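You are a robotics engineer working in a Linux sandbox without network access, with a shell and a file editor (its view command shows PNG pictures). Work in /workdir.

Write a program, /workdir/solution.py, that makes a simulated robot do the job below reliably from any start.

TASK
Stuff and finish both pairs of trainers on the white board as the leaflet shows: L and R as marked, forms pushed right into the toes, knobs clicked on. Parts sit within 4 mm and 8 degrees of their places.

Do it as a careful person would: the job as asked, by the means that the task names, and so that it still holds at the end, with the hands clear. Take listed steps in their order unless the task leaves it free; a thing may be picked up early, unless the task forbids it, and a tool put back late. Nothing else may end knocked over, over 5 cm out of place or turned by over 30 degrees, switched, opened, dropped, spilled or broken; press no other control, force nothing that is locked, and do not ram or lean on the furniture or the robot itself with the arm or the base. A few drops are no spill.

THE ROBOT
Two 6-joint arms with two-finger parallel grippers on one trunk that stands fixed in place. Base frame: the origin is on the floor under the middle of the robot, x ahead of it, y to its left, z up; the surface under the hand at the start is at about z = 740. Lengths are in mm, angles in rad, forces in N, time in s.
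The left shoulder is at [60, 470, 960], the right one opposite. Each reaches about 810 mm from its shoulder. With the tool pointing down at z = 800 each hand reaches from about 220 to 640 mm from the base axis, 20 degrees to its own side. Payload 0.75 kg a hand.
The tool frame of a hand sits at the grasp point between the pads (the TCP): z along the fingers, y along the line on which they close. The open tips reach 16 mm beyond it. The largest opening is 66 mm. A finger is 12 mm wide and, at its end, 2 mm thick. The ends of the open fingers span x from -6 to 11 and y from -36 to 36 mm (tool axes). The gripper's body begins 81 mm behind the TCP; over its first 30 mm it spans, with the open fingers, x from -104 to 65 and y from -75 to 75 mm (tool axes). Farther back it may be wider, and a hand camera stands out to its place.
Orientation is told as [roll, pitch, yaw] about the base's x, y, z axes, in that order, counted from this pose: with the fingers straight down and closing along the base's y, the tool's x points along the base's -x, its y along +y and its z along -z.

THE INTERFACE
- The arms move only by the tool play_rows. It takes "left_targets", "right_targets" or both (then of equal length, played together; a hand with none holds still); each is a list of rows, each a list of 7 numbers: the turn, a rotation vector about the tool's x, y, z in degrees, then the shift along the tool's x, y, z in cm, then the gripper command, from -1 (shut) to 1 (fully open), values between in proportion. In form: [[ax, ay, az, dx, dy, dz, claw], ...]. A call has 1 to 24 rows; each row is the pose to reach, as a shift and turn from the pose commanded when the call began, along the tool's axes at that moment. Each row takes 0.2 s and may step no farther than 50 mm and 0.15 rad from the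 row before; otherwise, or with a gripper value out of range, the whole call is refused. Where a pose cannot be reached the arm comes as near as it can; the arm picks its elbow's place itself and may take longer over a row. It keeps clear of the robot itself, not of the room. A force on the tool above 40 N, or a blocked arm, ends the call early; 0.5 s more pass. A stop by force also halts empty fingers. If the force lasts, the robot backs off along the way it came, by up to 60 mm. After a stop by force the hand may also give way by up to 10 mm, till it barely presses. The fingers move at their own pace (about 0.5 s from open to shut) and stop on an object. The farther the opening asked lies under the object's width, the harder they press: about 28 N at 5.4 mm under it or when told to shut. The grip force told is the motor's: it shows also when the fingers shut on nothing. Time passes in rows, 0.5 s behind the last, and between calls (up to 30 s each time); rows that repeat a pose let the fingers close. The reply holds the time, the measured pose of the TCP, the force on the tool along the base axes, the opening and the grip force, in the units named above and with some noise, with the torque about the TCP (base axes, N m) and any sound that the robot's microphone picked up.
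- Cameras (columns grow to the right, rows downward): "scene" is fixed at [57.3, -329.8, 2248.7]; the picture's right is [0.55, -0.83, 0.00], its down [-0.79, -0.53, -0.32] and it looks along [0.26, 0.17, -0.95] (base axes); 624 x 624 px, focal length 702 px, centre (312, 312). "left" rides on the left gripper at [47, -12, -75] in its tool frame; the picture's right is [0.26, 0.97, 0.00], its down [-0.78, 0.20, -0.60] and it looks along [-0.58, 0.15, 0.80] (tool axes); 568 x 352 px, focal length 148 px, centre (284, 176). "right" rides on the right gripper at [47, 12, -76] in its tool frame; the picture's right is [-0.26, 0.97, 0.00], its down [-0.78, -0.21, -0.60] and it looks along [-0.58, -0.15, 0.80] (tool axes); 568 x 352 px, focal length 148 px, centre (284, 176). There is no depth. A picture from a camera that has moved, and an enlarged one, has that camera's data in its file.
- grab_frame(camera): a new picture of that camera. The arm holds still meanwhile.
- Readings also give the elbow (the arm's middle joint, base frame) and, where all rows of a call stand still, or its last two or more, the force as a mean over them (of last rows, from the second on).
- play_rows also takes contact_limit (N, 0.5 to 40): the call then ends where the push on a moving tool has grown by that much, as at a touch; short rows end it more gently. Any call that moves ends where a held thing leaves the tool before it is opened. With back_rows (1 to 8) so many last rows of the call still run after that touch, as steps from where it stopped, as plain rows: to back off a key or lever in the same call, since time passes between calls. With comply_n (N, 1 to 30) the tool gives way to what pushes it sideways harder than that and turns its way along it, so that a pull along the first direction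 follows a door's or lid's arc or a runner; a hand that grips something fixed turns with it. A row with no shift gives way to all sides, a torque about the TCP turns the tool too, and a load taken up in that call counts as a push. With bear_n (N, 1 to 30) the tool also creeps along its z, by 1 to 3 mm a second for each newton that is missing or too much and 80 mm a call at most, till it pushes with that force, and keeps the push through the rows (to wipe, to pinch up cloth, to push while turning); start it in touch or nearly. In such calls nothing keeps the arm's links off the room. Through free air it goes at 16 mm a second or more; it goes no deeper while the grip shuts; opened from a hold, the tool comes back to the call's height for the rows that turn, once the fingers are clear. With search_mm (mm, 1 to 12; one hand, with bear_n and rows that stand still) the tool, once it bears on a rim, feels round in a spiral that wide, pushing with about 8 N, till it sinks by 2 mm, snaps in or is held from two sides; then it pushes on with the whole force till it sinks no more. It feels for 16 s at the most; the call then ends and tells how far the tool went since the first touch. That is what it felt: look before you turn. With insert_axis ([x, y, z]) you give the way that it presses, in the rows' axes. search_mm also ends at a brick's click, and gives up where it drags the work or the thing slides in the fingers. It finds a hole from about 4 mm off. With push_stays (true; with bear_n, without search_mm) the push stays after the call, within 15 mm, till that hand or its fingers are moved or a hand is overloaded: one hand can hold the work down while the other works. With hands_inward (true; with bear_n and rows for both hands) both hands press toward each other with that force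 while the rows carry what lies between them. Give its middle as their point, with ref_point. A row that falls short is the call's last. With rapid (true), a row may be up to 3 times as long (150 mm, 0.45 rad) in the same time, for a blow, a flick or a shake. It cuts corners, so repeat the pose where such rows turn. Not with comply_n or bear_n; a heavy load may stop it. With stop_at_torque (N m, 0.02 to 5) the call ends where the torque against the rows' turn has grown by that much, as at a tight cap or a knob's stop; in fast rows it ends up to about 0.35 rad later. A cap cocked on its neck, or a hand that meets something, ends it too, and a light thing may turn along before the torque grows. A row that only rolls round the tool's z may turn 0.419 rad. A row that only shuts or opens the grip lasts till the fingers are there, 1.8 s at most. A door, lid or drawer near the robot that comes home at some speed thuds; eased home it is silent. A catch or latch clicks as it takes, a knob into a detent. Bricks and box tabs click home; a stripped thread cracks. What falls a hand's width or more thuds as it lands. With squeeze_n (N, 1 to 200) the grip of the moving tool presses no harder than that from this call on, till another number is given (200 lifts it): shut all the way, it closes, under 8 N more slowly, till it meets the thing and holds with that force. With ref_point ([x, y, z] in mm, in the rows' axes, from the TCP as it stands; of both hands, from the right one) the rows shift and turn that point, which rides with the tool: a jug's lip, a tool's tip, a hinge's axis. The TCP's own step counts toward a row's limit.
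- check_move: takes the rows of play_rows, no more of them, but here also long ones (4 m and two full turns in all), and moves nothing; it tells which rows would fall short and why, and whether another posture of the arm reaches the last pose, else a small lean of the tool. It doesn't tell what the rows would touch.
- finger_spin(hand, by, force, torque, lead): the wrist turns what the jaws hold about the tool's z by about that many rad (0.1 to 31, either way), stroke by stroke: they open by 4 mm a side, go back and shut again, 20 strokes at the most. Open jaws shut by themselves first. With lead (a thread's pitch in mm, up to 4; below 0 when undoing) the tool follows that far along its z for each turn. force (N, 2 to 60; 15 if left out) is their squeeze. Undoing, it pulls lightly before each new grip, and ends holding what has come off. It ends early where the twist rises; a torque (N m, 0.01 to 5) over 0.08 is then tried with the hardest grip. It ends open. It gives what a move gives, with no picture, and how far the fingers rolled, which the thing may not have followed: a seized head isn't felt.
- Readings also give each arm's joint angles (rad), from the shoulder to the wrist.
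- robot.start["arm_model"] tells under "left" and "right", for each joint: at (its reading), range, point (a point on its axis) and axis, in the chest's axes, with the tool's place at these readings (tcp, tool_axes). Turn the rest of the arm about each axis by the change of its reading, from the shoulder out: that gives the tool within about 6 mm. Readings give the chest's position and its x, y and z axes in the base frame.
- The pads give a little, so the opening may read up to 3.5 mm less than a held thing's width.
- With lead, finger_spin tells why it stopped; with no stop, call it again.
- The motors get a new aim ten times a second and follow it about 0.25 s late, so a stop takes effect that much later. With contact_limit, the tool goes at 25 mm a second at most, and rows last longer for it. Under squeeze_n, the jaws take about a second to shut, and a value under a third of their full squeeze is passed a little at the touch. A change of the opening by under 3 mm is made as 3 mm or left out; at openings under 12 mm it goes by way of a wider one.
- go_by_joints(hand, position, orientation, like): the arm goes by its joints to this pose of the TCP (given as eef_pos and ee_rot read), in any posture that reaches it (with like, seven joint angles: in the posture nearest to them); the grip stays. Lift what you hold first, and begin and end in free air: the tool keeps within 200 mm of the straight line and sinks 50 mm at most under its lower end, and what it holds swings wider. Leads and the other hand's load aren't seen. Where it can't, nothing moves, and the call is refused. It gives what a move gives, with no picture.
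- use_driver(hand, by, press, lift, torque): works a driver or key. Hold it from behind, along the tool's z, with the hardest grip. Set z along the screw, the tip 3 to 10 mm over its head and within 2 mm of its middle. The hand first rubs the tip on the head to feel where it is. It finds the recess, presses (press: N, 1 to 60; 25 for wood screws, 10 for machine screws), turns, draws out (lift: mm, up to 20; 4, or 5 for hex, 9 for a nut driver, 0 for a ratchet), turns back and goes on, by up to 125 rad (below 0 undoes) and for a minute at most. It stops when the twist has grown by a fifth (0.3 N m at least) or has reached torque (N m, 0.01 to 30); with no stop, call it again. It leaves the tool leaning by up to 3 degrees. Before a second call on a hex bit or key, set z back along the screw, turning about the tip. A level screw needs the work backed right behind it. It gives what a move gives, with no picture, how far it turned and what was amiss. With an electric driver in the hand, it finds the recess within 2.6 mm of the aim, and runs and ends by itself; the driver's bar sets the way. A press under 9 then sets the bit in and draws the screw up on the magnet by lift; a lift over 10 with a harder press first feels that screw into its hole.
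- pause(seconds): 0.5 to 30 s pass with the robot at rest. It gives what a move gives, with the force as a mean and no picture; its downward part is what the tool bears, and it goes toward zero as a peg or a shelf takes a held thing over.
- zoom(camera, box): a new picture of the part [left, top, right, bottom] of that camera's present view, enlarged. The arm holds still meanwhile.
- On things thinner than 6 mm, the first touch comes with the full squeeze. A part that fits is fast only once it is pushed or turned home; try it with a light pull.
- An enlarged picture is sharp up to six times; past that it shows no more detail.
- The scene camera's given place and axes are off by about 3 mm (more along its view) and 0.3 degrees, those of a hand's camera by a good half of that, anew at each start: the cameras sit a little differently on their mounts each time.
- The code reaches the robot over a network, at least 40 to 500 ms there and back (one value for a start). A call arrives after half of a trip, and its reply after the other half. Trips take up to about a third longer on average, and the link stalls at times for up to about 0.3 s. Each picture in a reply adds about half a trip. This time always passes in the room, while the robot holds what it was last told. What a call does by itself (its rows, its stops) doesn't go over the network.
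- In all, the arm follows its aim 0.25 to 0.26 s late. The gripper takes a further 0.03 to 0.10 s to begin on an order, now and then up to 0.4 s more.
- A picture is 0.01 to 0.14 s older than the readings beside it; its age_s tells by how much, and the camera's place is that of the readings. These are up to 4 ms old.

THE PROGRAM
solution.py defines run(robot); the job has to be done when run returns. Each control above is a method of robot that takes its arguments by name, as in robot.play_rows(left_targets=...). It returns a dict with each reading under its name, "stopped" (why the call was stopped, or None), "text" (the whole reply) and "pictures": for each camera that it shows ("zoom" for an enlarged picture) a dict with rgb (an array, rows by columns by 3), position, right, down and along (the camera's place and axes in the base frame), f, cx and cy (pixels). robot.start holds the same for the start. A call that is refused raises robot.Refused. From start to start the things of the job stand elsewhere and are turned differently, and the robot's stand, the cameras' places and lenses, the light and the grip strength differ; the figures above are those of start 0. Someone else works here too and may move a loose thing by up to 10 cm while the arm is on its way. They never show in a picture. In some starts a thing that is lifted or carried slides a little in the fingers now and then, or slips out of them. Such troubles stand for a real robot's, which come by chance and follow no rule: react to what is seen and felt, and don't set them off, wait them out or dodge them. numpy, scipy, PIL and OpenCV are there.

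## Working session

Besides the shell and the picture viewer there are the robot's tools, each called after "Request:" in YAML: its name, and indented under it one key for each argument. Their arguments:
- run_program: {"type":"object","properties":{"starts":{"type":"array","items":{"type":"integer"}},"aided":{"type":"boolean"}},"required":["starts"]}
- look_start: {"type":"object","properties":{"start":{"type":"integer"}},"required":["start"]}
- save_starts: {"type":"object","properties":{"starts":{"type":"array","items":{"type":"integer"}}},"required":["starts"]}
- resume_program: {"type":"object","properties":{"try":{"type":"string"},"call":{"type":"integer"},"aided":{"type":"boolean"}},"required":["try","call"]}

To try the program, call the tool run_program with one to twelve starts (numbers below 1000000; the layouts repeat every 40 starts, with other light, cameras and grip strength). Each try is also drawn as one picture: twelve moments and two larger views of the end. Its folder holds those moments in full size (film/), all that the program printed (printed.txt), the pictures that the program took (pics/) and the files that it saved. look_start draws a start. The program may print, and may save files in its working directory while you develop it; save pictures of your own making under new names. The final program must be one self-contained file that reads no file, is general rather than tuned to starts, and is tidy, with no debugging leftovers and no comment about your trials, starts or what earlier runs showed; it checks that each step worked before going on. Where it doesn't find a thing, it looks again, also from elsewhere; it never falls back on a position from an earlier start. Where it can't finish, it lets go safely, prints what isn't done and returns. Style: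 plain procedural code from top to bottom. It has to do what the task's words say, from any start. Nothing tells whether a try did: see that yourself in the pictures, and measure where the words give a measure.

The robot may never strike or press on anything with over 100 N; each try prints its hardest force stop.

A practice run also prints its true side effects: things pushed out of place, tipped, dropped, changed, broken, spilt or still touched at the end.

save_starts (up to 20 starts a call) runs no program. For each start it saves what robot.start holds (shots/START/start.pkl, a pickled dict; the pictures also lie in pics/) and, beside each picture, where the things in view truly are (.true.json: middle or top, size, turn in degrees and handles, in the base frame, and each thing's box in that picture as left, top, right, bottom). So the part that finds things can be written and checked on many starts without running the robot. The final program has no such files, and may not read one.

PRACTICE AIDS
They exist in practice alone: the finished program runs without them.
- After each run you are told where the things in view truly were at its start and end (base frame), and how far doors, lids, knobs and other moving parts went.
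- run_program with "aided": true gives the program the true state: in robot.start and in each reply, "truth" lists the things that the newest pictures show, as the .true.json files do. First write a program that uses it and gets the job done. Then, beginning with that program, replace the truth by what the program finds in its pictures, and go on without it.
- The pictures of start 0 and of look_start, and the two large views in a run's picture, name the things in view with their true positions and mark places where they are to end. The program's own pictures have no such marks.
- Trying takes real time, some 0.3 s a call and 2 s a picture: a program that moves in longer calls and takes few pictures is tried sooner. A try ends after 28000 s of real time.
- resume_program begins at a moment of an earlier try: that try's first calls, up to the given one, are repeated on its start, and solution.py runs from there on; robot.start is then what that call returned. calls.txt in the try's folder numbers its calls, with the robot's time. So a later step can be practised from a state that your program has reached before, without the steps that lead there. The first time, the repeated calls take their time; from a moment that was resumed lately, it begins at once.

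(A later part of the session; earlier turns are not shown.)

```bash
cd /workdir; ls; wc -l src/*; ls bak
```

```text
__pycache__
bak
build.sh
d.sh
dev.py
dev_tail.py
dry.py
ed.py
exp
exp.py
inc.py
j.sh
k.sh
kin.py
last.py
lg.sh
lib0.py
models.py
mv.py
n.sh
off.py
pics
runs
sh.py
shots
solution.py
src
start0
t1.py
t10.py
t11.py
t12.py
t2.py
t20.py
t21.py
t22.py
t23.py
t3.py
t30.py
t31.py
t32.py
t4.py
t40.py
t41.py
t42.py
t43.py
t44.py
t45.py
t46.py
t47.py
t48.py
t49.py
t5.py
t50.py
t51.py
t52.py
t53.py
t54.py
t55.py
t56.py
t57.py
t58.py
t59.py
t6.py
t60.py
t61.py
t62.py
t63.py
t64.py
t65.py
t66.py
t67.py
t68.py
t7.py
t70.py
t71.py
t72.py
t73.py
t8.py
t80.py
t81.py
t82.py
t83.py
t84.py
t85.py
t9.py
util.py
vis.py
w
x.sh
  162 src/1_math.py
  172 src/2_arm.py
  306 src/3_vision.py
  368 src/4_things.py
  107 src/5_room.py
  291 src/6_plan.py
  263 src/7_go.py
  353 src/8_job.py
 2022 total
src_0
src_1
src_2
src_3
src_4
src_5
src_6
```

```bash
cd /workdir; diff -r bak/src_6 src
```

```text
diff -r bak/src_6/4_things.py src/4_things.py
11a12
> OUTWARD = {"L": 1, "R": -1}
90a92,95
> 
> 
> def form_in(view, shoe):
>     return None
diff -r bak/src_6/6_plan.py src/6_plan.py
247,248c247,248
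< STROKES = [((-55, 0, 125, lean), (-62, 0, 58, lean), (-62, 0, 41, lean), (-31, 0, 45, lean), (-35, 0, 64, lean + 5),
<             (-58, -3, 40, lean), (-50, -3, 36, lean + 3), (-27, -3, 36, 20)) for lean in (10, 1)]
---
> STROKES = [((-62, 0, 115, lean), (-62, 0, 58, lean), (-62, 0, 41, lean), (-31, 0, 45, lean), (-35, 0, 64, lean + 5),
>             (-58, 0, 40, lean), (-51, 0, 36, lean + 3), (-42, 0, 36, 15), (-34, 0, 36, 18), (-27, 0, 36, 20)) for lean in (10, 1)]
258c258
<     turned = shift(x - 12, y if side == "L" else -y, 56) @ pose(rz(yaw) @ rx(aside)) @ shift(12, 0, (z - 56) / np.cos(aside))
---
>     turned = shift(x - 12, y * OUTWARD[side], 56) @ pose(rz(yaw) @ rx(aside)) @ shift(12, 0, (z - 56) / np.cos(aside))
diff -r bak/src_6/8_job.py src/8_job.py
119a120,138
> def steer(hand, shoe, path):
>     """Follow poses in a shoe one by one, working off what the fingers drift aside."""
>     aside = 0.0
>     for T in path:
>         glide(hand, shoe.pose @ shift(y=aside) @ T, step=3)
>         aside = np.clip(aside + 0.7 * ((T @ TIP)[1, 3] - fingertip(shoe, where(hand))[1]), -2.5, 2.5)
> 
> 
> def steering(hand, shoe):
>     """Where across the shoe the form's back lies, and how far aside it has to go to head for the little toe."""
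>     sight(hand, shoe)
>     form = form_in(look(hand, box_corners(shoe.pose, (-90, -32, 19), (-5, 32, 50))), shoe)
>     if form is None:
>         return 0.0, 0.0
>     (x, y), out = form[:2, 3], OUTWARD[shoe.side]
>     wanted = out * np.clip(1.3 * (2.5 - out * y), -1, 4.5) * np.interp(x, (-20, -5), (0.3, 1)) * DEG
>     return np.clip(y - min(x + 62, 51) * form[1, 0], -7, 7), np.clip(66 * (heading(form) - wanted), -6, 6)
> 
> 
124c143
<     aside = -4 * np.sin(2 * (bearing(hand, shoe.pose[:3, 3]) - heading(shoe.pose)))
---
>     drift = 4 * np.sin(2 * (bearing(hand, shoe.pose[:3, 3]) - heading(shoe.pose)))
126,127c145,148
<         glide(hand, shoe.pose @ over, step=9)
<         glide(hand, shoe.pose @ down, step=4)
---
>         back, aside = steering(hand, shoe)
>         line = shoe.pose @ shift(y=back)
>         glide(hand, line @ over)
>         glide(hand, line @ down, step=4)
130c151
<             glide(hand, *shoe.pose @ push, step=4)
---
>             steer(hand, shoe, shift(y=back + aside * np.array([0, 0, 1, 1, 1])) @ push)
133,137c154,156
<         glide(hand, shoe.pose @ shift(y=aside) @ ahead, step=16)
<         aside -= np.clip(0.7 * (fingertip(shoe, where(hand)) - start)[1], -2, 2)
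<         glide(hand, shoe.pose @ up, step=8)
<         sight(hand, shoe)
<     glide(hand, shoe.pose @ outside)
---
>         glide(hand, line @ shift(y=aside - drift) @ ahead, step=16)
>         drift += np.clip(0.7 * ((fingertip(shoe, where(hand)) - start)[1] - aside), -2, 2)
>         glide(hand, line @ up, shoe.pose @ outside)
139,146d157
< 
< 
< def steer(hand, shoe, path):
<     """Follow poses in a shoe one by one, working off what the fingers drift aside."""
<     aside = 0.0
<     for T in path:
<         glide(hand, shoe.pose @ shift(y=aside) @ T, step=3)
<         aside = np.clip(aside + 0.7 * ((T @ TIP)[1, 3] - fingertip(shoe, where(hand))[1]), -2.5, 2.5)
```

```bash
cd /workdir; cat bak/src_6/8_job.py
```

```text
# ---------------------------------------------------------------- the steps
# Each of them does one round of work and tells whether the step is done.

PAIRS = (("black", "L"), ("black", "R"), ("orange", "L"), ("orange", "R"))


def the(kind, *which):
    if not known(kind, *which):
        raise Trouble("the %s is not to be seen" % " ".join([*which, kind]))
    return known(kind, *which)[0]


def shoe_of(bay):
    return the("shoe", *PAIRS[bay])


def is_near(T, goal, distance, angle):
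    return norm((T - goal)[:2, 3]) < distance and abs(wrap(heading(T) - heading(goal))) < angle


def in_the_way(thing, T):
    """The loose things that take up room which the thing needs at pose T."""
    needed = set(zip(*cells_of(apply(T, SOLID[thing.kind]))))
    return [other for other in S.things if other is not thing and not other.placed and other.kind != "card"
            and len(needed.intersection(zip(*cells_of(solid_of(other))))) > 8]


def seat_shoe(bay):
    """Bring a shoe to its bay, look at it there and set it right."""
    shoe, goal = shoe_of(bay), bay_pose(bay)
    for other in in_the_way(shoe, goal):
        spots = resting_places(other, room_without(other), other.pose)
        shift_to(other, [spot for spot in spots if spot.path[-1][2, 3] == TABLE])
        return False
    leg = plan(shoe, [from_over(goal)])
    if leg is None:
        raise Trouble("no way is free for the %s" % name_of(shoe))
    go_over(leg)
    shoe.placed = is_near(shoe.pose, goal, 2.0, 2.5 * DEG) and sits_level(shoe.pose)
    if shoe.placed:
        return True
    if is_near(shoe.pose, goal, 10, 6 * DEG):
        take(leg, 12)
        set_down(leg, goal)
    else:
        fetch(leg)
        set_down(leg, leg.path[-1])
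    return False


def pass_ahead():
    """Move the orange left shoe to its own side now, if the black pair would bar its way."""
    shoe, second, goal = shoe_of(2), shoe_of(1), bay_pose(2)
    now, second.pose = second.pose, bay_pose(1)
    later = plan(shoe, [from_over(goal)])
    second.pose, y = now, (inv(S.board) @ shoe.pose)[1, 3]
    if y < -230 or y > 230 and later is not None and later.cost < 6:
        return True
    spots = [spot for spot in resting_places(shoe, room_without(shoe), goal)
             if is_near(spot.path[-1], S.board @ shift(y=-350), 130, 35 * DEG)]
    return not spots or plan(shoe, spots) is None or shift_to(shoe, spots)


def leg_for(kind, places, bay):
    """The next leg for a form or knob for a bay, shared out so that the later bays are served well too."""
    the(kind)
    shoes = [shoe_of(i) for i in range(bay, 4)]
    legs = [[plan(thing, places(shoe), shoe) for thing in known(kind)] for shoe in shoes]
    costs = np.array([[40 if leg is None else leg.cost for leg in row] for row in legs], float)
    costs[0] = 1.2 * costs[0] - 1000
    return legs[0][linear_sum_assignment(costs)[1][0]]


def bring_near(bay):
    """Stand the shoe beside the board if it cannot be stuffed in its bay."""
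    shoe, _ = shoe_of(bay), the("form")
    if shoe.placed and np.isfinite(stuffing_cost(shoe, shoe.pose)):
        return True
    shoe.placed, spots = False, work_places(shoe)
    return (shift_to(shoe, spots) and sits_level(shoe.pose)
            and any(is_near(shoe.pose, spot.path[-1], 8, 8 * DEG) for spot in spots))


def put_form(bay):
    """Slip a form into the shoe, round end first."""
    if bay in S.stuffed:
        return True
    shoe, leg = shoe_of(bay), leg_for("form", form_places, bay)
    if not advance(leg):
        return False
    path = leg.path @ leg.grip
    settle(leg.hand, path[0])
    press(leg.hand, *path[1:], step=5)
    if apart(where(leg.hand), path[-1]) > 8:
        glide(leg.hand, *path[-2::-1], step=6)
        raise Trouble("the form jams in the %s" % name_of(shoe))
    check_hold(leg)
    forget(leg.thing)
    S.stuffed.add(bay)
    let_go(leg, leg.path[-1], leg.path[0])
    return True


def fingers_into(shoe, choices):
    """Bring shut fingers over the collar; gives the hand and its path in the shoe."""
    cost, hand, path = plan_fingers(shoe, choices)
    if not np.isfinite(cost):
        raise Trouble("no hand gets into the %s" % name_of(shoe))
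    reach(hand, shoe.pose @ path[0], 0)
    confirm(hand, shoe)
    return hand, path


def fingertip(shoe, T):
    return (inv(shoe.pose) @ T @ TIP)[:3, 3]


def drag_form(bay):
    """Stroke the form forward until the fingers drop in behind it, and push it under the tongue."""
    shoe = shoe_of(bay)
    hand, (outside, over, down, ahead, up, *push) = fingers_into(shoe, STROKES)
    aside = -4 * np.sin(2 * (bearing(hand, shoe.pose[:3, 3]) - heading(shoe.pose)))
    for _ in range(16):
        glide(hand, shoe.pose @ over, step=9)
        glide(hand, shoe.pose @ down, step=4)
        start = fingertip(shoe, where(hand))
        if start[2] < 46:
            glide(hand, *shoe.pose @ push, step=4)
            glide(hand, shoe.pose @ up, shoe.pose @ outside, step=8)
            return True
        glide(hand, shoe.pose @ shift(y=aside) @ ahead, step=16)
        aside -= np.clip(0.7 * (fingertip(shoe, where(hand)) - start)[1], -2, 2)
        glide(hand, shoe.pose @ up, step=8)
        sight(hand, shoe)
    glide(hand, shoe.pose @ outside)
    raise Trouble("the form does not move in the %s" % name_of(shoe))


def steer(hand, shoe, path):
    """Follow poses in a shoe one by one, working off what the fingers drift aside."""
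    aside = 0.0
    for T in path:
        glide(hand, shoe.pose @ shift(y=aside) @ T, step=3)
        aside = np.clip(aside + 0.7 * ((T @ TIP)[1, 3] - fingertip(shoe, where(hand))[1]), -2.5, 2.5)


def look_into(shoe):
    """How deep the form is seen to lie from behind, or None."""
    turn, lean = grid((0, -12, 12), (15, 28)).T * DEG
    hand = go_to_look(shoe.pose @ pose(rz(turn)) @ tool((-60, 0, 120), 0.0, lean), 3 * abs(turn))
    if hand is None or not sight(hand, shoe):
        return None
    return form_depth(look(hand, box_corners(shoe.pose, (-25, -22, 15), (0, 22, 50))), shoe)


def push_form(bay):
    """Push the form right into the toe, and check how deep it got by the fingers and by sight."""
    shoe = shoe_of(bay)
    hand, path = fingers_into(shoe, [PUSH])
    glide(hand, *shoe.pose @ path[1:3], step=6)
    if fingertip(shoe, where(hand))[2] > 47:
        glide(hand, shoe.pose @ path[0])
        drag_form(bay)
        return False
    glide(hand, shoe.pose @ path[3], step=4)
    sight(hand, shoe)
    glide(hand, *shoe.pose @ path[4:6], step=3)
    if fingertip(shoe, where(hand))[2] < 33:
        path[12] = shift(shoe.deeper) @ path[12]
        steer(hand, shoe, path[6:13])
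    deepest = where(hand)
    glide(hand, *shoe.pose @ path[[13, 14, 0]], step=6)
    confirm(hand, shoe)
    felt, seen = fingertip(shoe, deepest)[0] + FORM_AHEAD, look_into(shoe)
    short = FORM_HOME - (felt if seen is None else seen)
    shoe.deeper = np.clip(shoe.deeper + min(short, 2.5), 0, 6)
    return short < 2


def click_knob(bay):
    """Set a knob on the shoe's post and press until it is heard to snap."""
    shoe = shoe_of(bay)
    if shoe.knob:
        return True
    leg = leg_for("knob", knob_places, bay)
    if not advance(leg):
        return False
    end = inv(shoe.pose) @ leg.path[-1]
    sight(leg.hand, shoe, 4)
    end = shoe.pose @ end
    S.snapped = False
    T = lower_into(leg, shift(z=1) @ end, apply(shoe.pose, POST)[2] + 0.4)
    for beyond in (22, 30, 38, 46):
        if not S.snapped:
            press(leg.hand, shift(z=-beyond) @ T, step=4)
    press(leg.hand, shift(z=1) @ where(leg.hand), step=12)
    if not S.snapped:
        glide(leg.hand, leg.path[0] @ leg.grip, step=6)
        raise Trouble("the knob does not click on the %s" % name_of(shoe))
    forget(leg.thing)
    shoe.knob = True
    let_go(leg, end, shift(z=HOVER) @ end)
    return True


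def hang_ring(colour):
    """Lower a ring over its peg, let go and look at it."""
    ring, rest = the("ring", colour), S.board @ shift(*PEGS[colour], BOARD_TOP)
    ring.placed = apart(ring.pose, rest) < 6
    if not ring.placed:
        leg = plan(ring, ring_places(colour))
        if advance(leg):
            lower_into(leg, leg.path[-1], TABLE + PEG_TOP)
            let_go(leg, rest, leg.path[0])
            confirm(leg.hand, ring)
    return ring.placed


def ease_stand():
    """Shift the card's stand a little if the card cannot be taken well with a grip that also reaches the slot."""
    card = the("card")
    S.stand_was = card.pose if S.stand_was is None else S.stand_was
    cost = card_cost(card, card.pose)
    if cost < 7 or not in_stand(card):
        return True
    spots = [from_over(T, card_cost(card, T)) for T in stand_poses(card, S.stand_was)]
    spots = [spot for spot in spots if spot.cost < cost - 2]
    return not spots or plan(card, spots, grips=stand_grips()) is None or shift_to(card, spots, stand_grips())


def put_card(card):
    """Lower the card into the slot. A tipped one is slid to the end wall, so that it drops in when let go."""
    places = card_places()
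    leg = plan(card, places)
    if not advance(leg):
        return
    hand = leg.hand
    measure_grip(leg)
    paths = np.stack([spot.path for spot in places], 1)
    costs = path_costs(hand, room_without(card), paths @ leg.grip, leg.grips.parting) + [spot.cost for spot in places]
    if not np.isfinite(costs.min()):
        raise Trouble("the card does not reach the slot as it is held")
    over, end = paths[:, costs.argmin()]
    glide(hand, over @ leg.grip)
    lower_into(leg, end, TABLE + SLOT_TOP)
    swing = np.clip(0.1 * end[1, 2], -0.006, 0.006)
    press(hand, nudge(np.r_[0, 0, swing, 0, 0, 0], shoulder(hand)) @ where(hand), step=2)
    let_go(leg, where(hand) @ inv(leg.grip), over)


def nudge_card(card):
    """Push the card upright with shut fingers."""
    cost, hand, (over, behind, pushed) = plan_nudge(card)
    if not np.isfinite(cost):
        raise Trouble("no hand gets behind the card")
    reach(hand, over, 0)
    glide(hand, behind)
    press(hand, pushed, step=2)
    glide(hand, behind, over, step=6)


def slot_card():
    """Look at the card if it is at the slot, and put it in or help it down as needed."""
    card = the("card")
    if not in_stand(card):
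        toward, lean, back = grid((-30, -15, 0, 15, 30), (35, 45, 55), (80, 110, 140)).T
        hand = go_to_look(slot_pose() @ tool((0, 0, 75), toward * DEG, lean * DEG) @ shift(z=-back), back / 60)
        if hand is None:
            raise Trouble("no hand gets a view of the slot")
        confirm(hand, card)
    in_slot = inv(slot_pose()) @ card.pose
    card.placed = not in_stand(card) and in_slot[2, 3] < 4 and in_slot[2, 2] > np.cos(7.5 * DEG)
    if not card.placed:
        (nudge_card if in_slot[0, 2] < -7 * DEG and not in_stand(card) else put_card)(card)
    return card.placed


def review(bay):
    """Check from above that a shoe has stayed in its place, and set it right if not."""
    shoe = shoe_of(bay)
    park(*SIDE)
    seen = locate(look("scene", solid_of(shoe)), shoe, 7)
    return seen and is_near(shoe.pose, bay_pose(bay), 2.8, 4 * DEG) or seat_shoe(bay)


def get_ready():
    for hand in SIDE:
        jump(hand, park_angles(hand))
    if not find_board():
        raise Trouble("the board is not to be seen")
    S.room = bare_room()
    for hand in SIDE:
        calibrate(hand)
    survey()
    return True


def list_steps():
    """The job in the leaflet's order: what is to be done, the step and its arguments."""
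    names = ["the %s %s trainer" % pair for pair in PAIRS]
    steps = [("finding the board and the parts", get_ready)]
    for bay, name in enumerate(names):
        steps += [("making way", pass_ahead)] * (bay == 1) + [(name + " in its bay", seat_shoe, bay)]
    for bay, name in enumerate(names):
        steps += [("a form in the toe of " + name, step, bay)
                  for step in (bring_near, put_form, drag_form, push_form, seat_shoe)]
    for bay, name in enumerate(names):
        steps += [("a knob on " + name, step, bay) for step in (click_knob, seat_shoe)]
    steps += [("the %s ring on its peg" % colour, hang_ring, colour) for colour in PEGS]
    steps += [("the card in its slot", step) for step in (ease_stand, slot_card)]
    return steps + [("a last look at " + name, review, bay) for bay, name in enumerate(names)]


def persist(step, *arguments):
    """Repeat a step until it is done, starting afresh after trouble. Tells whether it got done."""
    troubles, muddled = 0, False
    for _ in range(14):
        try:
            if muddled:
                survey()
            muddled = False
            if step(*arguments):
                return True
        except (Trouble, S.robot.Refused) as trouble:
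            print("Trouble:", trouble)
            troubles, muddled = troubles + 1, True
            if troubles > 4:
                break
    return False


def run(robot):
    start_arms(robot)
    start_cameras()
    S.things, S.stuffed, S.missed_at, S.stand_was = [], set(), None, None
    steps = list_steps()
    while steps and persist(*steps[0][1:]):
        steps.pop(0)
    persist(clear_hands)
    print("Not done: " + "; ".join(dict.fromkeys(step[0] for step in steps)) if steps else "All done.")
```

```bash
cd /workdir; cat bak/src_6/6_plan.py
```

```text
# ---------------------------------------------------------------- grips
# A grip is the hand's pose in the frame of the thing.

HOVER = 55.0
TABLE_EDGE = -232.0


def pinch(x, z, toward, lean):
    """Fingers closing level about an upright axis at x, with their lowest corner at height z."""
    s = np.sin(lean)
    return flat(x, 0, toward, z) @ shift(10 * s, 0, 5 * abs(s)) @ tool((0, 0, 0), 0.0, lean) @ inv(TIP)


def grip_set(poses, costs, widths, opening, parting=None, finishing=None):
    """Grips with their costs, the widths that the fingers may read, and their opening before and after.

    Only the first few (finishing) can bring the thing to its goal.
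    """
    return SimpleNamespace(poses=poses, costs=costs, widths=widths, opening=opening, parting=parting or opening,
                           finishing=finishing or len(poses))


def grips_of(thing):
    if thing.kind == "form":
        lean, roll = grid((40, 47, 54), (0, 180)).T
        from_behind = tool((6.5, 0, 8), 0.0, lean * DEG, roll * DEG) @ inv(TIP)
        upright = pinch(4, 4, *grid((0, 180), (0, 20)).T * DEG)
        costs = np.r_[(lean - 40) / 14 + roll / 180, np.full(len(upright), 0.2)]
        return grip_set(np.r_[from_behind, upright], costs, (49, 59), 66, finishing=len(from_behind))
    if thing.kind == "card":
        face, lean, skew = grid((0, 180), (25, *range(32, 61, 4)), (0, -6, 6, -12, 12, -17, 17, -21, 21)).T * DEG
        s = np.sin(skew)
        poses = pose(rz(face) @ ry(-lean) @ rx(skew) @ DOWN, (0, 0, 71.5)) @ shift(-2, -4 * s, 25 * abs(s) - 11)
        return grip_set(poses, (lean - 0.7) ** 2 + (6 / np.tan(lean) ** 2 + 8) * skew ** 2, (43, 55), 66, 58)
    toward, lean = grid(np.arange(0, 360, 15), (-35, -20, 0, 12, 24, 30, 35, 40, 46, 54)).T * DEG
    costs = 2 * (lean - 0.2) ** 2
    if thing.kind == "ring":
        return grip_set(pinch(0, 8, toward, lean), costs, (22.5, 28.5), 35, 30)
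    if thing.kind == "knob":
        return grip_set(pinch(0, 1.5, toward, lean), costs, (22.5, 28.5), 35)
    if thing.knob:
        return grip_set(pinch(POST[0], KNOB_ON + 1.5, toward, lean), costs, (22.5, 28.5), 35)
    return grip_set(pinch(POST[0], 68, toward, lean), costs, (16, 22.5), 33)


def stand_grips():
    """Grips on the card's stand, the fingers reaching down on both sides of the card."""
    toward, lean = grid((90, 270), (-20, -10, 0, 12, 24, 35)).T * DEG
    return grip_set(pinch(0, 2, toward, lean), 2 * lean ** 2, (10, 18), 34)


# ---------------------------------------------------------------- places
# A place is the path of a thing's poses from free air to where it is let go, and what using it costs.

def place(path, cost=0.0):
    return SimpleNamespace(path=np.array(path), cost=cost)


def from_over(T, cost=0.0, height=HOVER):
    return place([shift(z=height) @ T, T], cost)


def bay_pose(bay):
    return S.board @ flat(3.3, BAY_Y[bay], 0.0, BAY_FLOOR)


def form_places(shoe):
    """Nose down into the collar, then forward under the tongue; rolled if the arm needs that to reach."""
    x, z, pitch = np.array([(-68, 125, 45), (-68, 92, 45), (-58, 78, 45), (-45, 72, 40), (-35, 71, 35), (-15, 73, 35)]).T
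    return [place(shoe.pose @ shift(x, -14 * roll, z + 12 * abs(roll)) @ pose(rx(roll) @ ry(pitch * DEG)), 8 * abs(roll))
            for roll in np.array([0, -7, 7]) * DEG]


def knob_places(shoe):
    return [from_over(shoe.pose @ flat(POST[0], 0, yaw, KNOB_ON), height=30) for yaw in np.arange(24) * np.pi / 12]


def ring_places(colour):
    """Down the peg, or only part of the way where the hand has no room."""
    return [from_over(S.board @ flat(*PEGS[colour], yaw, z), (z - 18) / 10, 54 - z)
            for z, yaw in grid((18, 26, 31), np.arange(24) * np.pi / 12)]


def card_places():
    """Into the slot; where the arm falls short of that, tipped and leaning back with one corner in first."""
    tips = np.array([4, 7, 10, 12, 14, 16])
    places = []
    for face, tip, back in grid((0, 180), np.r_[0, tips, -tips], range(0, 22, 3)):
        T = card_in_mouth(tip, back) @ pose(rz(face * DEG))
        rise = TABLE + SLOT_TOP + 16 - apply(T, SOLID["card"])[:, 2].min()
        places.append(from_over(T, (abs(tip) / 7.5) ** 3 + (back / 11) ** 3 + 0.05 * (abs(tip) + back), rise))
    return places


def stand_poses(card, T):
    """Free poses on the table for the card in its stand, too near to pose T to be out of place."""
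    turn, x, y = grid((0, -23, 23), (0, -14, 14), (-36, 36)).T
    poses = flat(T[0, 3] + x, T[1, 3] + y, heading(T) + turn * DEG, TABLE + CARD_IN_STAND)
    footprint = apply_each(poses, STAND[::5])
    free = room_without(card)[cells_of(footprint)][..., 3].max(1) < TABLE + 1
    return poses[free & (apply(inv(S.board), footprint)[..., 0].min(1) > TABLE_EDGE)]


def resting_places(thing, room, goal):
    """Free places where a thing can be set down to be taken anew, none of them its goal."""
    if thing.kind == "card":
        return []
    turns = np.arange(0, 360, 30) if thing.kind in ("shoe", "form") else [0]
    spots = [(*spot, 0) for spot in grid((-203, -185, -167, -130, -90, -45, 10, 65, 120), np.arange(-550, 551, 50), turns)]
    if thing.kind == "shoe":
        spots += list(grid([3.3], BAY_Y, (0, 180), [BAY_FLOOR]))
        spots += list(grid((-35, 0, 35), BAY_Y, (60, 90, 120, -60, -90, -120), [BOARD_TOP]))
    x, y, yaw, z = np.array(spots).T
    on_board = flat(x, y, yaw * DEG, z)
    poses, points = S.board @ on_board, SOLID[thing.kind][::11]
    footprint = apply_each(on_board, points)
    free = room[cells_of(apply_each(poses, points))][..., 4].max(1) < TABLE + 1 + BOARD_TOP * (z > 0)
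    free &= (footprint[..., 0].min(1) > TABLE_EDGE) & (abs(footprint[..., 1]).max(1) < 590)
    free &= (apart(poses, goal) > 20) | (abs(wrap(heading(poses) - heading(goal))) > 0.5)
    return [from_over(T, apart(T, thing.pose) / 600 + 0.5 * (T[2, 3] > TABLE + 12)) for T in poses[free]]


# ---------------------------------------------------------------- planning

REGRIP = 3.0


def strain(hand, paths):
    """What it costs an arm to follow paths (along the first axis): more near its limits, endless beyond them."""
    q = joints_for(hand, paths)
    slack = np.minimum(q - LOW - [0, 0, 0.06, 0, 0.08, 0], HIGH - q - [0.04, 0.008, 0.04, 0.04, 0.04, 0.04]).min(0)
    cost = np.sum([1, 3, 3, 1, 2, 1] * np.clip(1 - slack / [0.1, 0.16, 0.4, 0.2, 0.25, 0.2], 0, 1) ** 2, -1)
    return np.where((slack > 0).all(-1) & (np.ptp(q, axis=0) < 1.2).all(-1), cost, np.inf)


def crowding(gap):
    return np.where(gap < -0.1, np.inf, np.clip(10 - gap, 0, 10) ** 2 / 20 + 8 * (gap < 2.4))


def path_costs(hand, room, paths, opening):
    costs = strain(hand, paths)
    k = np.flatnonzero(np.isfinite(costs))
    costs[k] += crowding(hand_clearance(room, hand, paths[:, k], opening).min(0))
    return costs


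def cheapest_legs(costs, ends):
    """The cheapest way from place 0 to a place with a finite end cost, as its cost and up to four (from, to, hold)."""
    to_go, steps = ends, []
    for _ in range(4):
        onward = costs + to_go[:, None]
        through = costs + onward.min(0) + REGRIP
        hold, better = through.argmin(1), through.min(1) < to_go
        steps.append((better, hold, onward.argmin(0)[hold]))
        to_go = np.minimum(to_go, through.min(1))
    legs, here = [], 0
    for better, hold, to in steps[::-1]:
        if better[here]:
            legs.append((here, to[here], hold[here]))
            here = to[here]
    return to_go[0], legs


def plan(thing, goals, host=None, grips=None):
    """The first leg of the best way to get a thing to one of its goals, or None.

    A hold is a hand with a grip. The host is the thing that it goes into, which the fingers may come close to.
    """
    grips, room = grips or grips_of(thing), room_without(thing)
    inner_room = room if host is None else room_without(thing, host)
    hands = np.repeat(list(SIDE), len(grips.costs))
    held, cargo = np.tile(grips.poses, (2, 1, 1)), SOLID[thing.kind][::7]
    places, costs, checked = [], [], set()

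    def add(more):
        for spot in more:
            paths = spot.path[:, None] @ grips.poses
            places.append(spot)
            costs.append(np.concatenate([strain(hand, paths) + (grips.costs + spot.cost) / 2 for hand in SIDE]))

    def check(i):
        checked.add(i)
        around, opening = (inner_room, grips.parting) if 0 < i <= len(goals) else (room, grips.opening)
        for hand in SIDE:
            k = np.flatnonzero(np.isfinite(costs[i]) & (hands == hand))
            gaps = hand_clearance(around, hand, places[i].path[1:, None] @ held[k], opening)
            costs[i][k] += crowding(gaps.min(0))

    def way(a, b, k):
        ends = [joints_for(hands[k], places[i].path[0] @ held[k]) for i in (a, b)]
        return route(hands[k], *ends, room, grips.widths[1], apply(inv(held[k]), cargo), thing.kind == "shoe")

    def best():
        for _ in range(300):
            ends = np.array([spot.cost / 2 if 0 < i <= len(goals) else np.inf for i, spot in enumerate(places)])
            cost, legs = cheapest_legs(np.array(costs), ends)
            fresh = {i for leg in legs for i in leg[:2]} - checked
            for i in fresh:
                check(i)
            if not fresh:
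                blocked = [leg for leg in legs if way(*leg) is None]
                if not blocked:
                    return cost, legs
                costs[blocked[0][1]][blocked[0][2]] = np.inf
        return np.inf, []

    add([from_over(thing.pose), *goals])
    for cost in costs[1:]:
        cost.reshape(2, -1)[:, grips.finishing:] = np.inf
    cost, legs = best()
    if cost > 2 * REGRIP:
        add(resting_places(thing, room, goals[0].path[-1]))
        cost, legs = best()
    if not legs:
        return None
    _, to, k = legs[0]
    return SimpleNamespace(thing=thing, cost=cost, hand=str(hands[k]), grip=held[k], grips=grips, path=places[to].path,
                           origin=thing.pose, last=len(legs) == 1)


def card_cost(card, T):
    """What it would cost the arms to bring the card from pose T into the slot."""
    now, card.pose = card.pose, T
    leg = plan(card, card_places())
    card.pose = now
    return np.inf if leg is None else leg.cost


def plan_nudge(card):
    """The cost, the hand and its poses that best push the card upright where it leans back in the slot."""
    x, y, _ = apply(inv(S.board) @ card.pose, [0, 0, 66])
    short, toward, lean = grid(range(3, 14, 2), (25, 30, 35, 40), (48, 52, 56)).T
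    room, found = room_without(card), []
    for hand, side in SIDE.items():
        fingers = tool((0, y - 18 * side, 88), side * toward * DEG, lean * DEG) @ inv(TIP)
        paths = S.board @ np.array([shift(x - 14, 0, 45) @ fingers, shift(x - 14, 0, 8) @ fingers, shift(SLOT - short) @ fingers])
        costs = path_costs(hand, room, paths, 0) + short
        found.append((costs.min(), hand, paths[:, costs.argmin()]))
    return min(found, key=lambda f: f[0])


# Paths of the shut fingertips in a shoe: x, y toward the little toe, z and forward lean in degrees.
# A stroke presses on the form and drags it. The push goes in behind it and lifts the tongue as it follows;
# off the middle, it steers the nose away from the big toe's corner.
STROKES = [((-55, 0, 125, lean), (-62, 0, 58, lean), (-62, 0, 41, lean), (-31, 0, 45, lean), (-35, 0, 64, lean + 5),
            (-58, -3, 40, lean), (-50, -3, 36, lean + 3), (-27, -3, 36, 20)) for lean in (10, 1)]
PUSH = ((-44, 0, 90, 20), (-44, 0, 60, 20), (-44, -1, 41, 20), (-27, -3, 39, 20), (-30, 0, 39, 20), (-30, 0, 25, 18),
        (-21.5, 0, 24, 22), (-18, -1, 28, 26), (-14, -3, 33, 30), (-10.5, -3, 38, 34), (-7.5, -2, 42, 37),
        (-11, 0, 44, 37), (-6.5, 0, 42.5, 38), (-11, 0, 44, 37), (-35, 0, 48, 22))
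FORM_HOME, FORM_AHEAD = 46.0, 52.5


def finger_path(side, steps, aside, yaw):
    """The hand's poses in a shoe for a path of the fingertips, leaning aside and turned about the collar."""
    x, y, z, lean = np.array(steps, float).T
    turned = shift(x - 12, y if side == "L" else -y, 56) @ pose(rz(yaw) @ rx(aside)) @ shift(12, 0, (z - 56) / np.cos(aside))
    return turned @ tool((0, 0, 0), 0.0, lean * DEG, np.pi) @ inv(TIP)


def plan_fingers(shoe, choices):
    """The cost, the hand and its poses in the shoe that best follow one of the paths."""
    ways = grid(range(len(choices)), np.arange(-24, 25, 6) * DEG, np.arange(-21, 22, 7) * DEG)
    paths = np.stack([finger_path(shoe.side, choices[int(i)], aside, yaw) for i, aside, yaw in ways], 1)
    room, found = room_without(shoe), []
    for hand in SIDE:
        costs = path_costs(hand, room, shoe.pose @ paths, 0) + ways[:, 0] + 20 * ways[:, 1] ** 2 + 15 * ways[:, 2] ** 2
        found.append((costs.min(), hand, paths[:, costs.argmin()]))
    return min(found, key=lambda f: f[0])


def stuffing_cost(shoe, T):
    """What it would cost the arms to stuff a shoe that stood at pose T; endless if the fingers must lean far aside.

    The bays are served from the left, so the forms on that side have to be used up first.
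    """
    forms = [form for form in known("form") if form.pose[1, 3] > S.board[1, 3]] or known("form")
    now, shoe.pose = shoe.pose, T
    fingers = plan_fingers(shoe, STROKES)[0] + plan_fingers(shoe, [PUSH])[0]
    legs = [plan(form, form_places(shoe), shoe) for form in forms if fingers < 4]
    shoe.pose = now
    return fingers + min([leg.cost for leg in legs if leg is not None], default=np.inf)


def work_places(shoe):
    """Free places beside the board, the toe against its edge, for a shoe that cannot be stuffed in its bay."""
    x, side = grid((-60, -20, 20, 60), (-1, 1)).T
    poses, body = S.board @ flat(x, 313 * side, -side * np.pi / 2, 0), SOLID["shoe"][::11]
    free = room_without(shoe)[cells_of(apply_each(poses, body[body[:, 0] < 95]))][..., 4].max(1) < TABLE + 1
    return [from_over(T, stuffing_cost(shoe, T)) for T in poses[free]]
```

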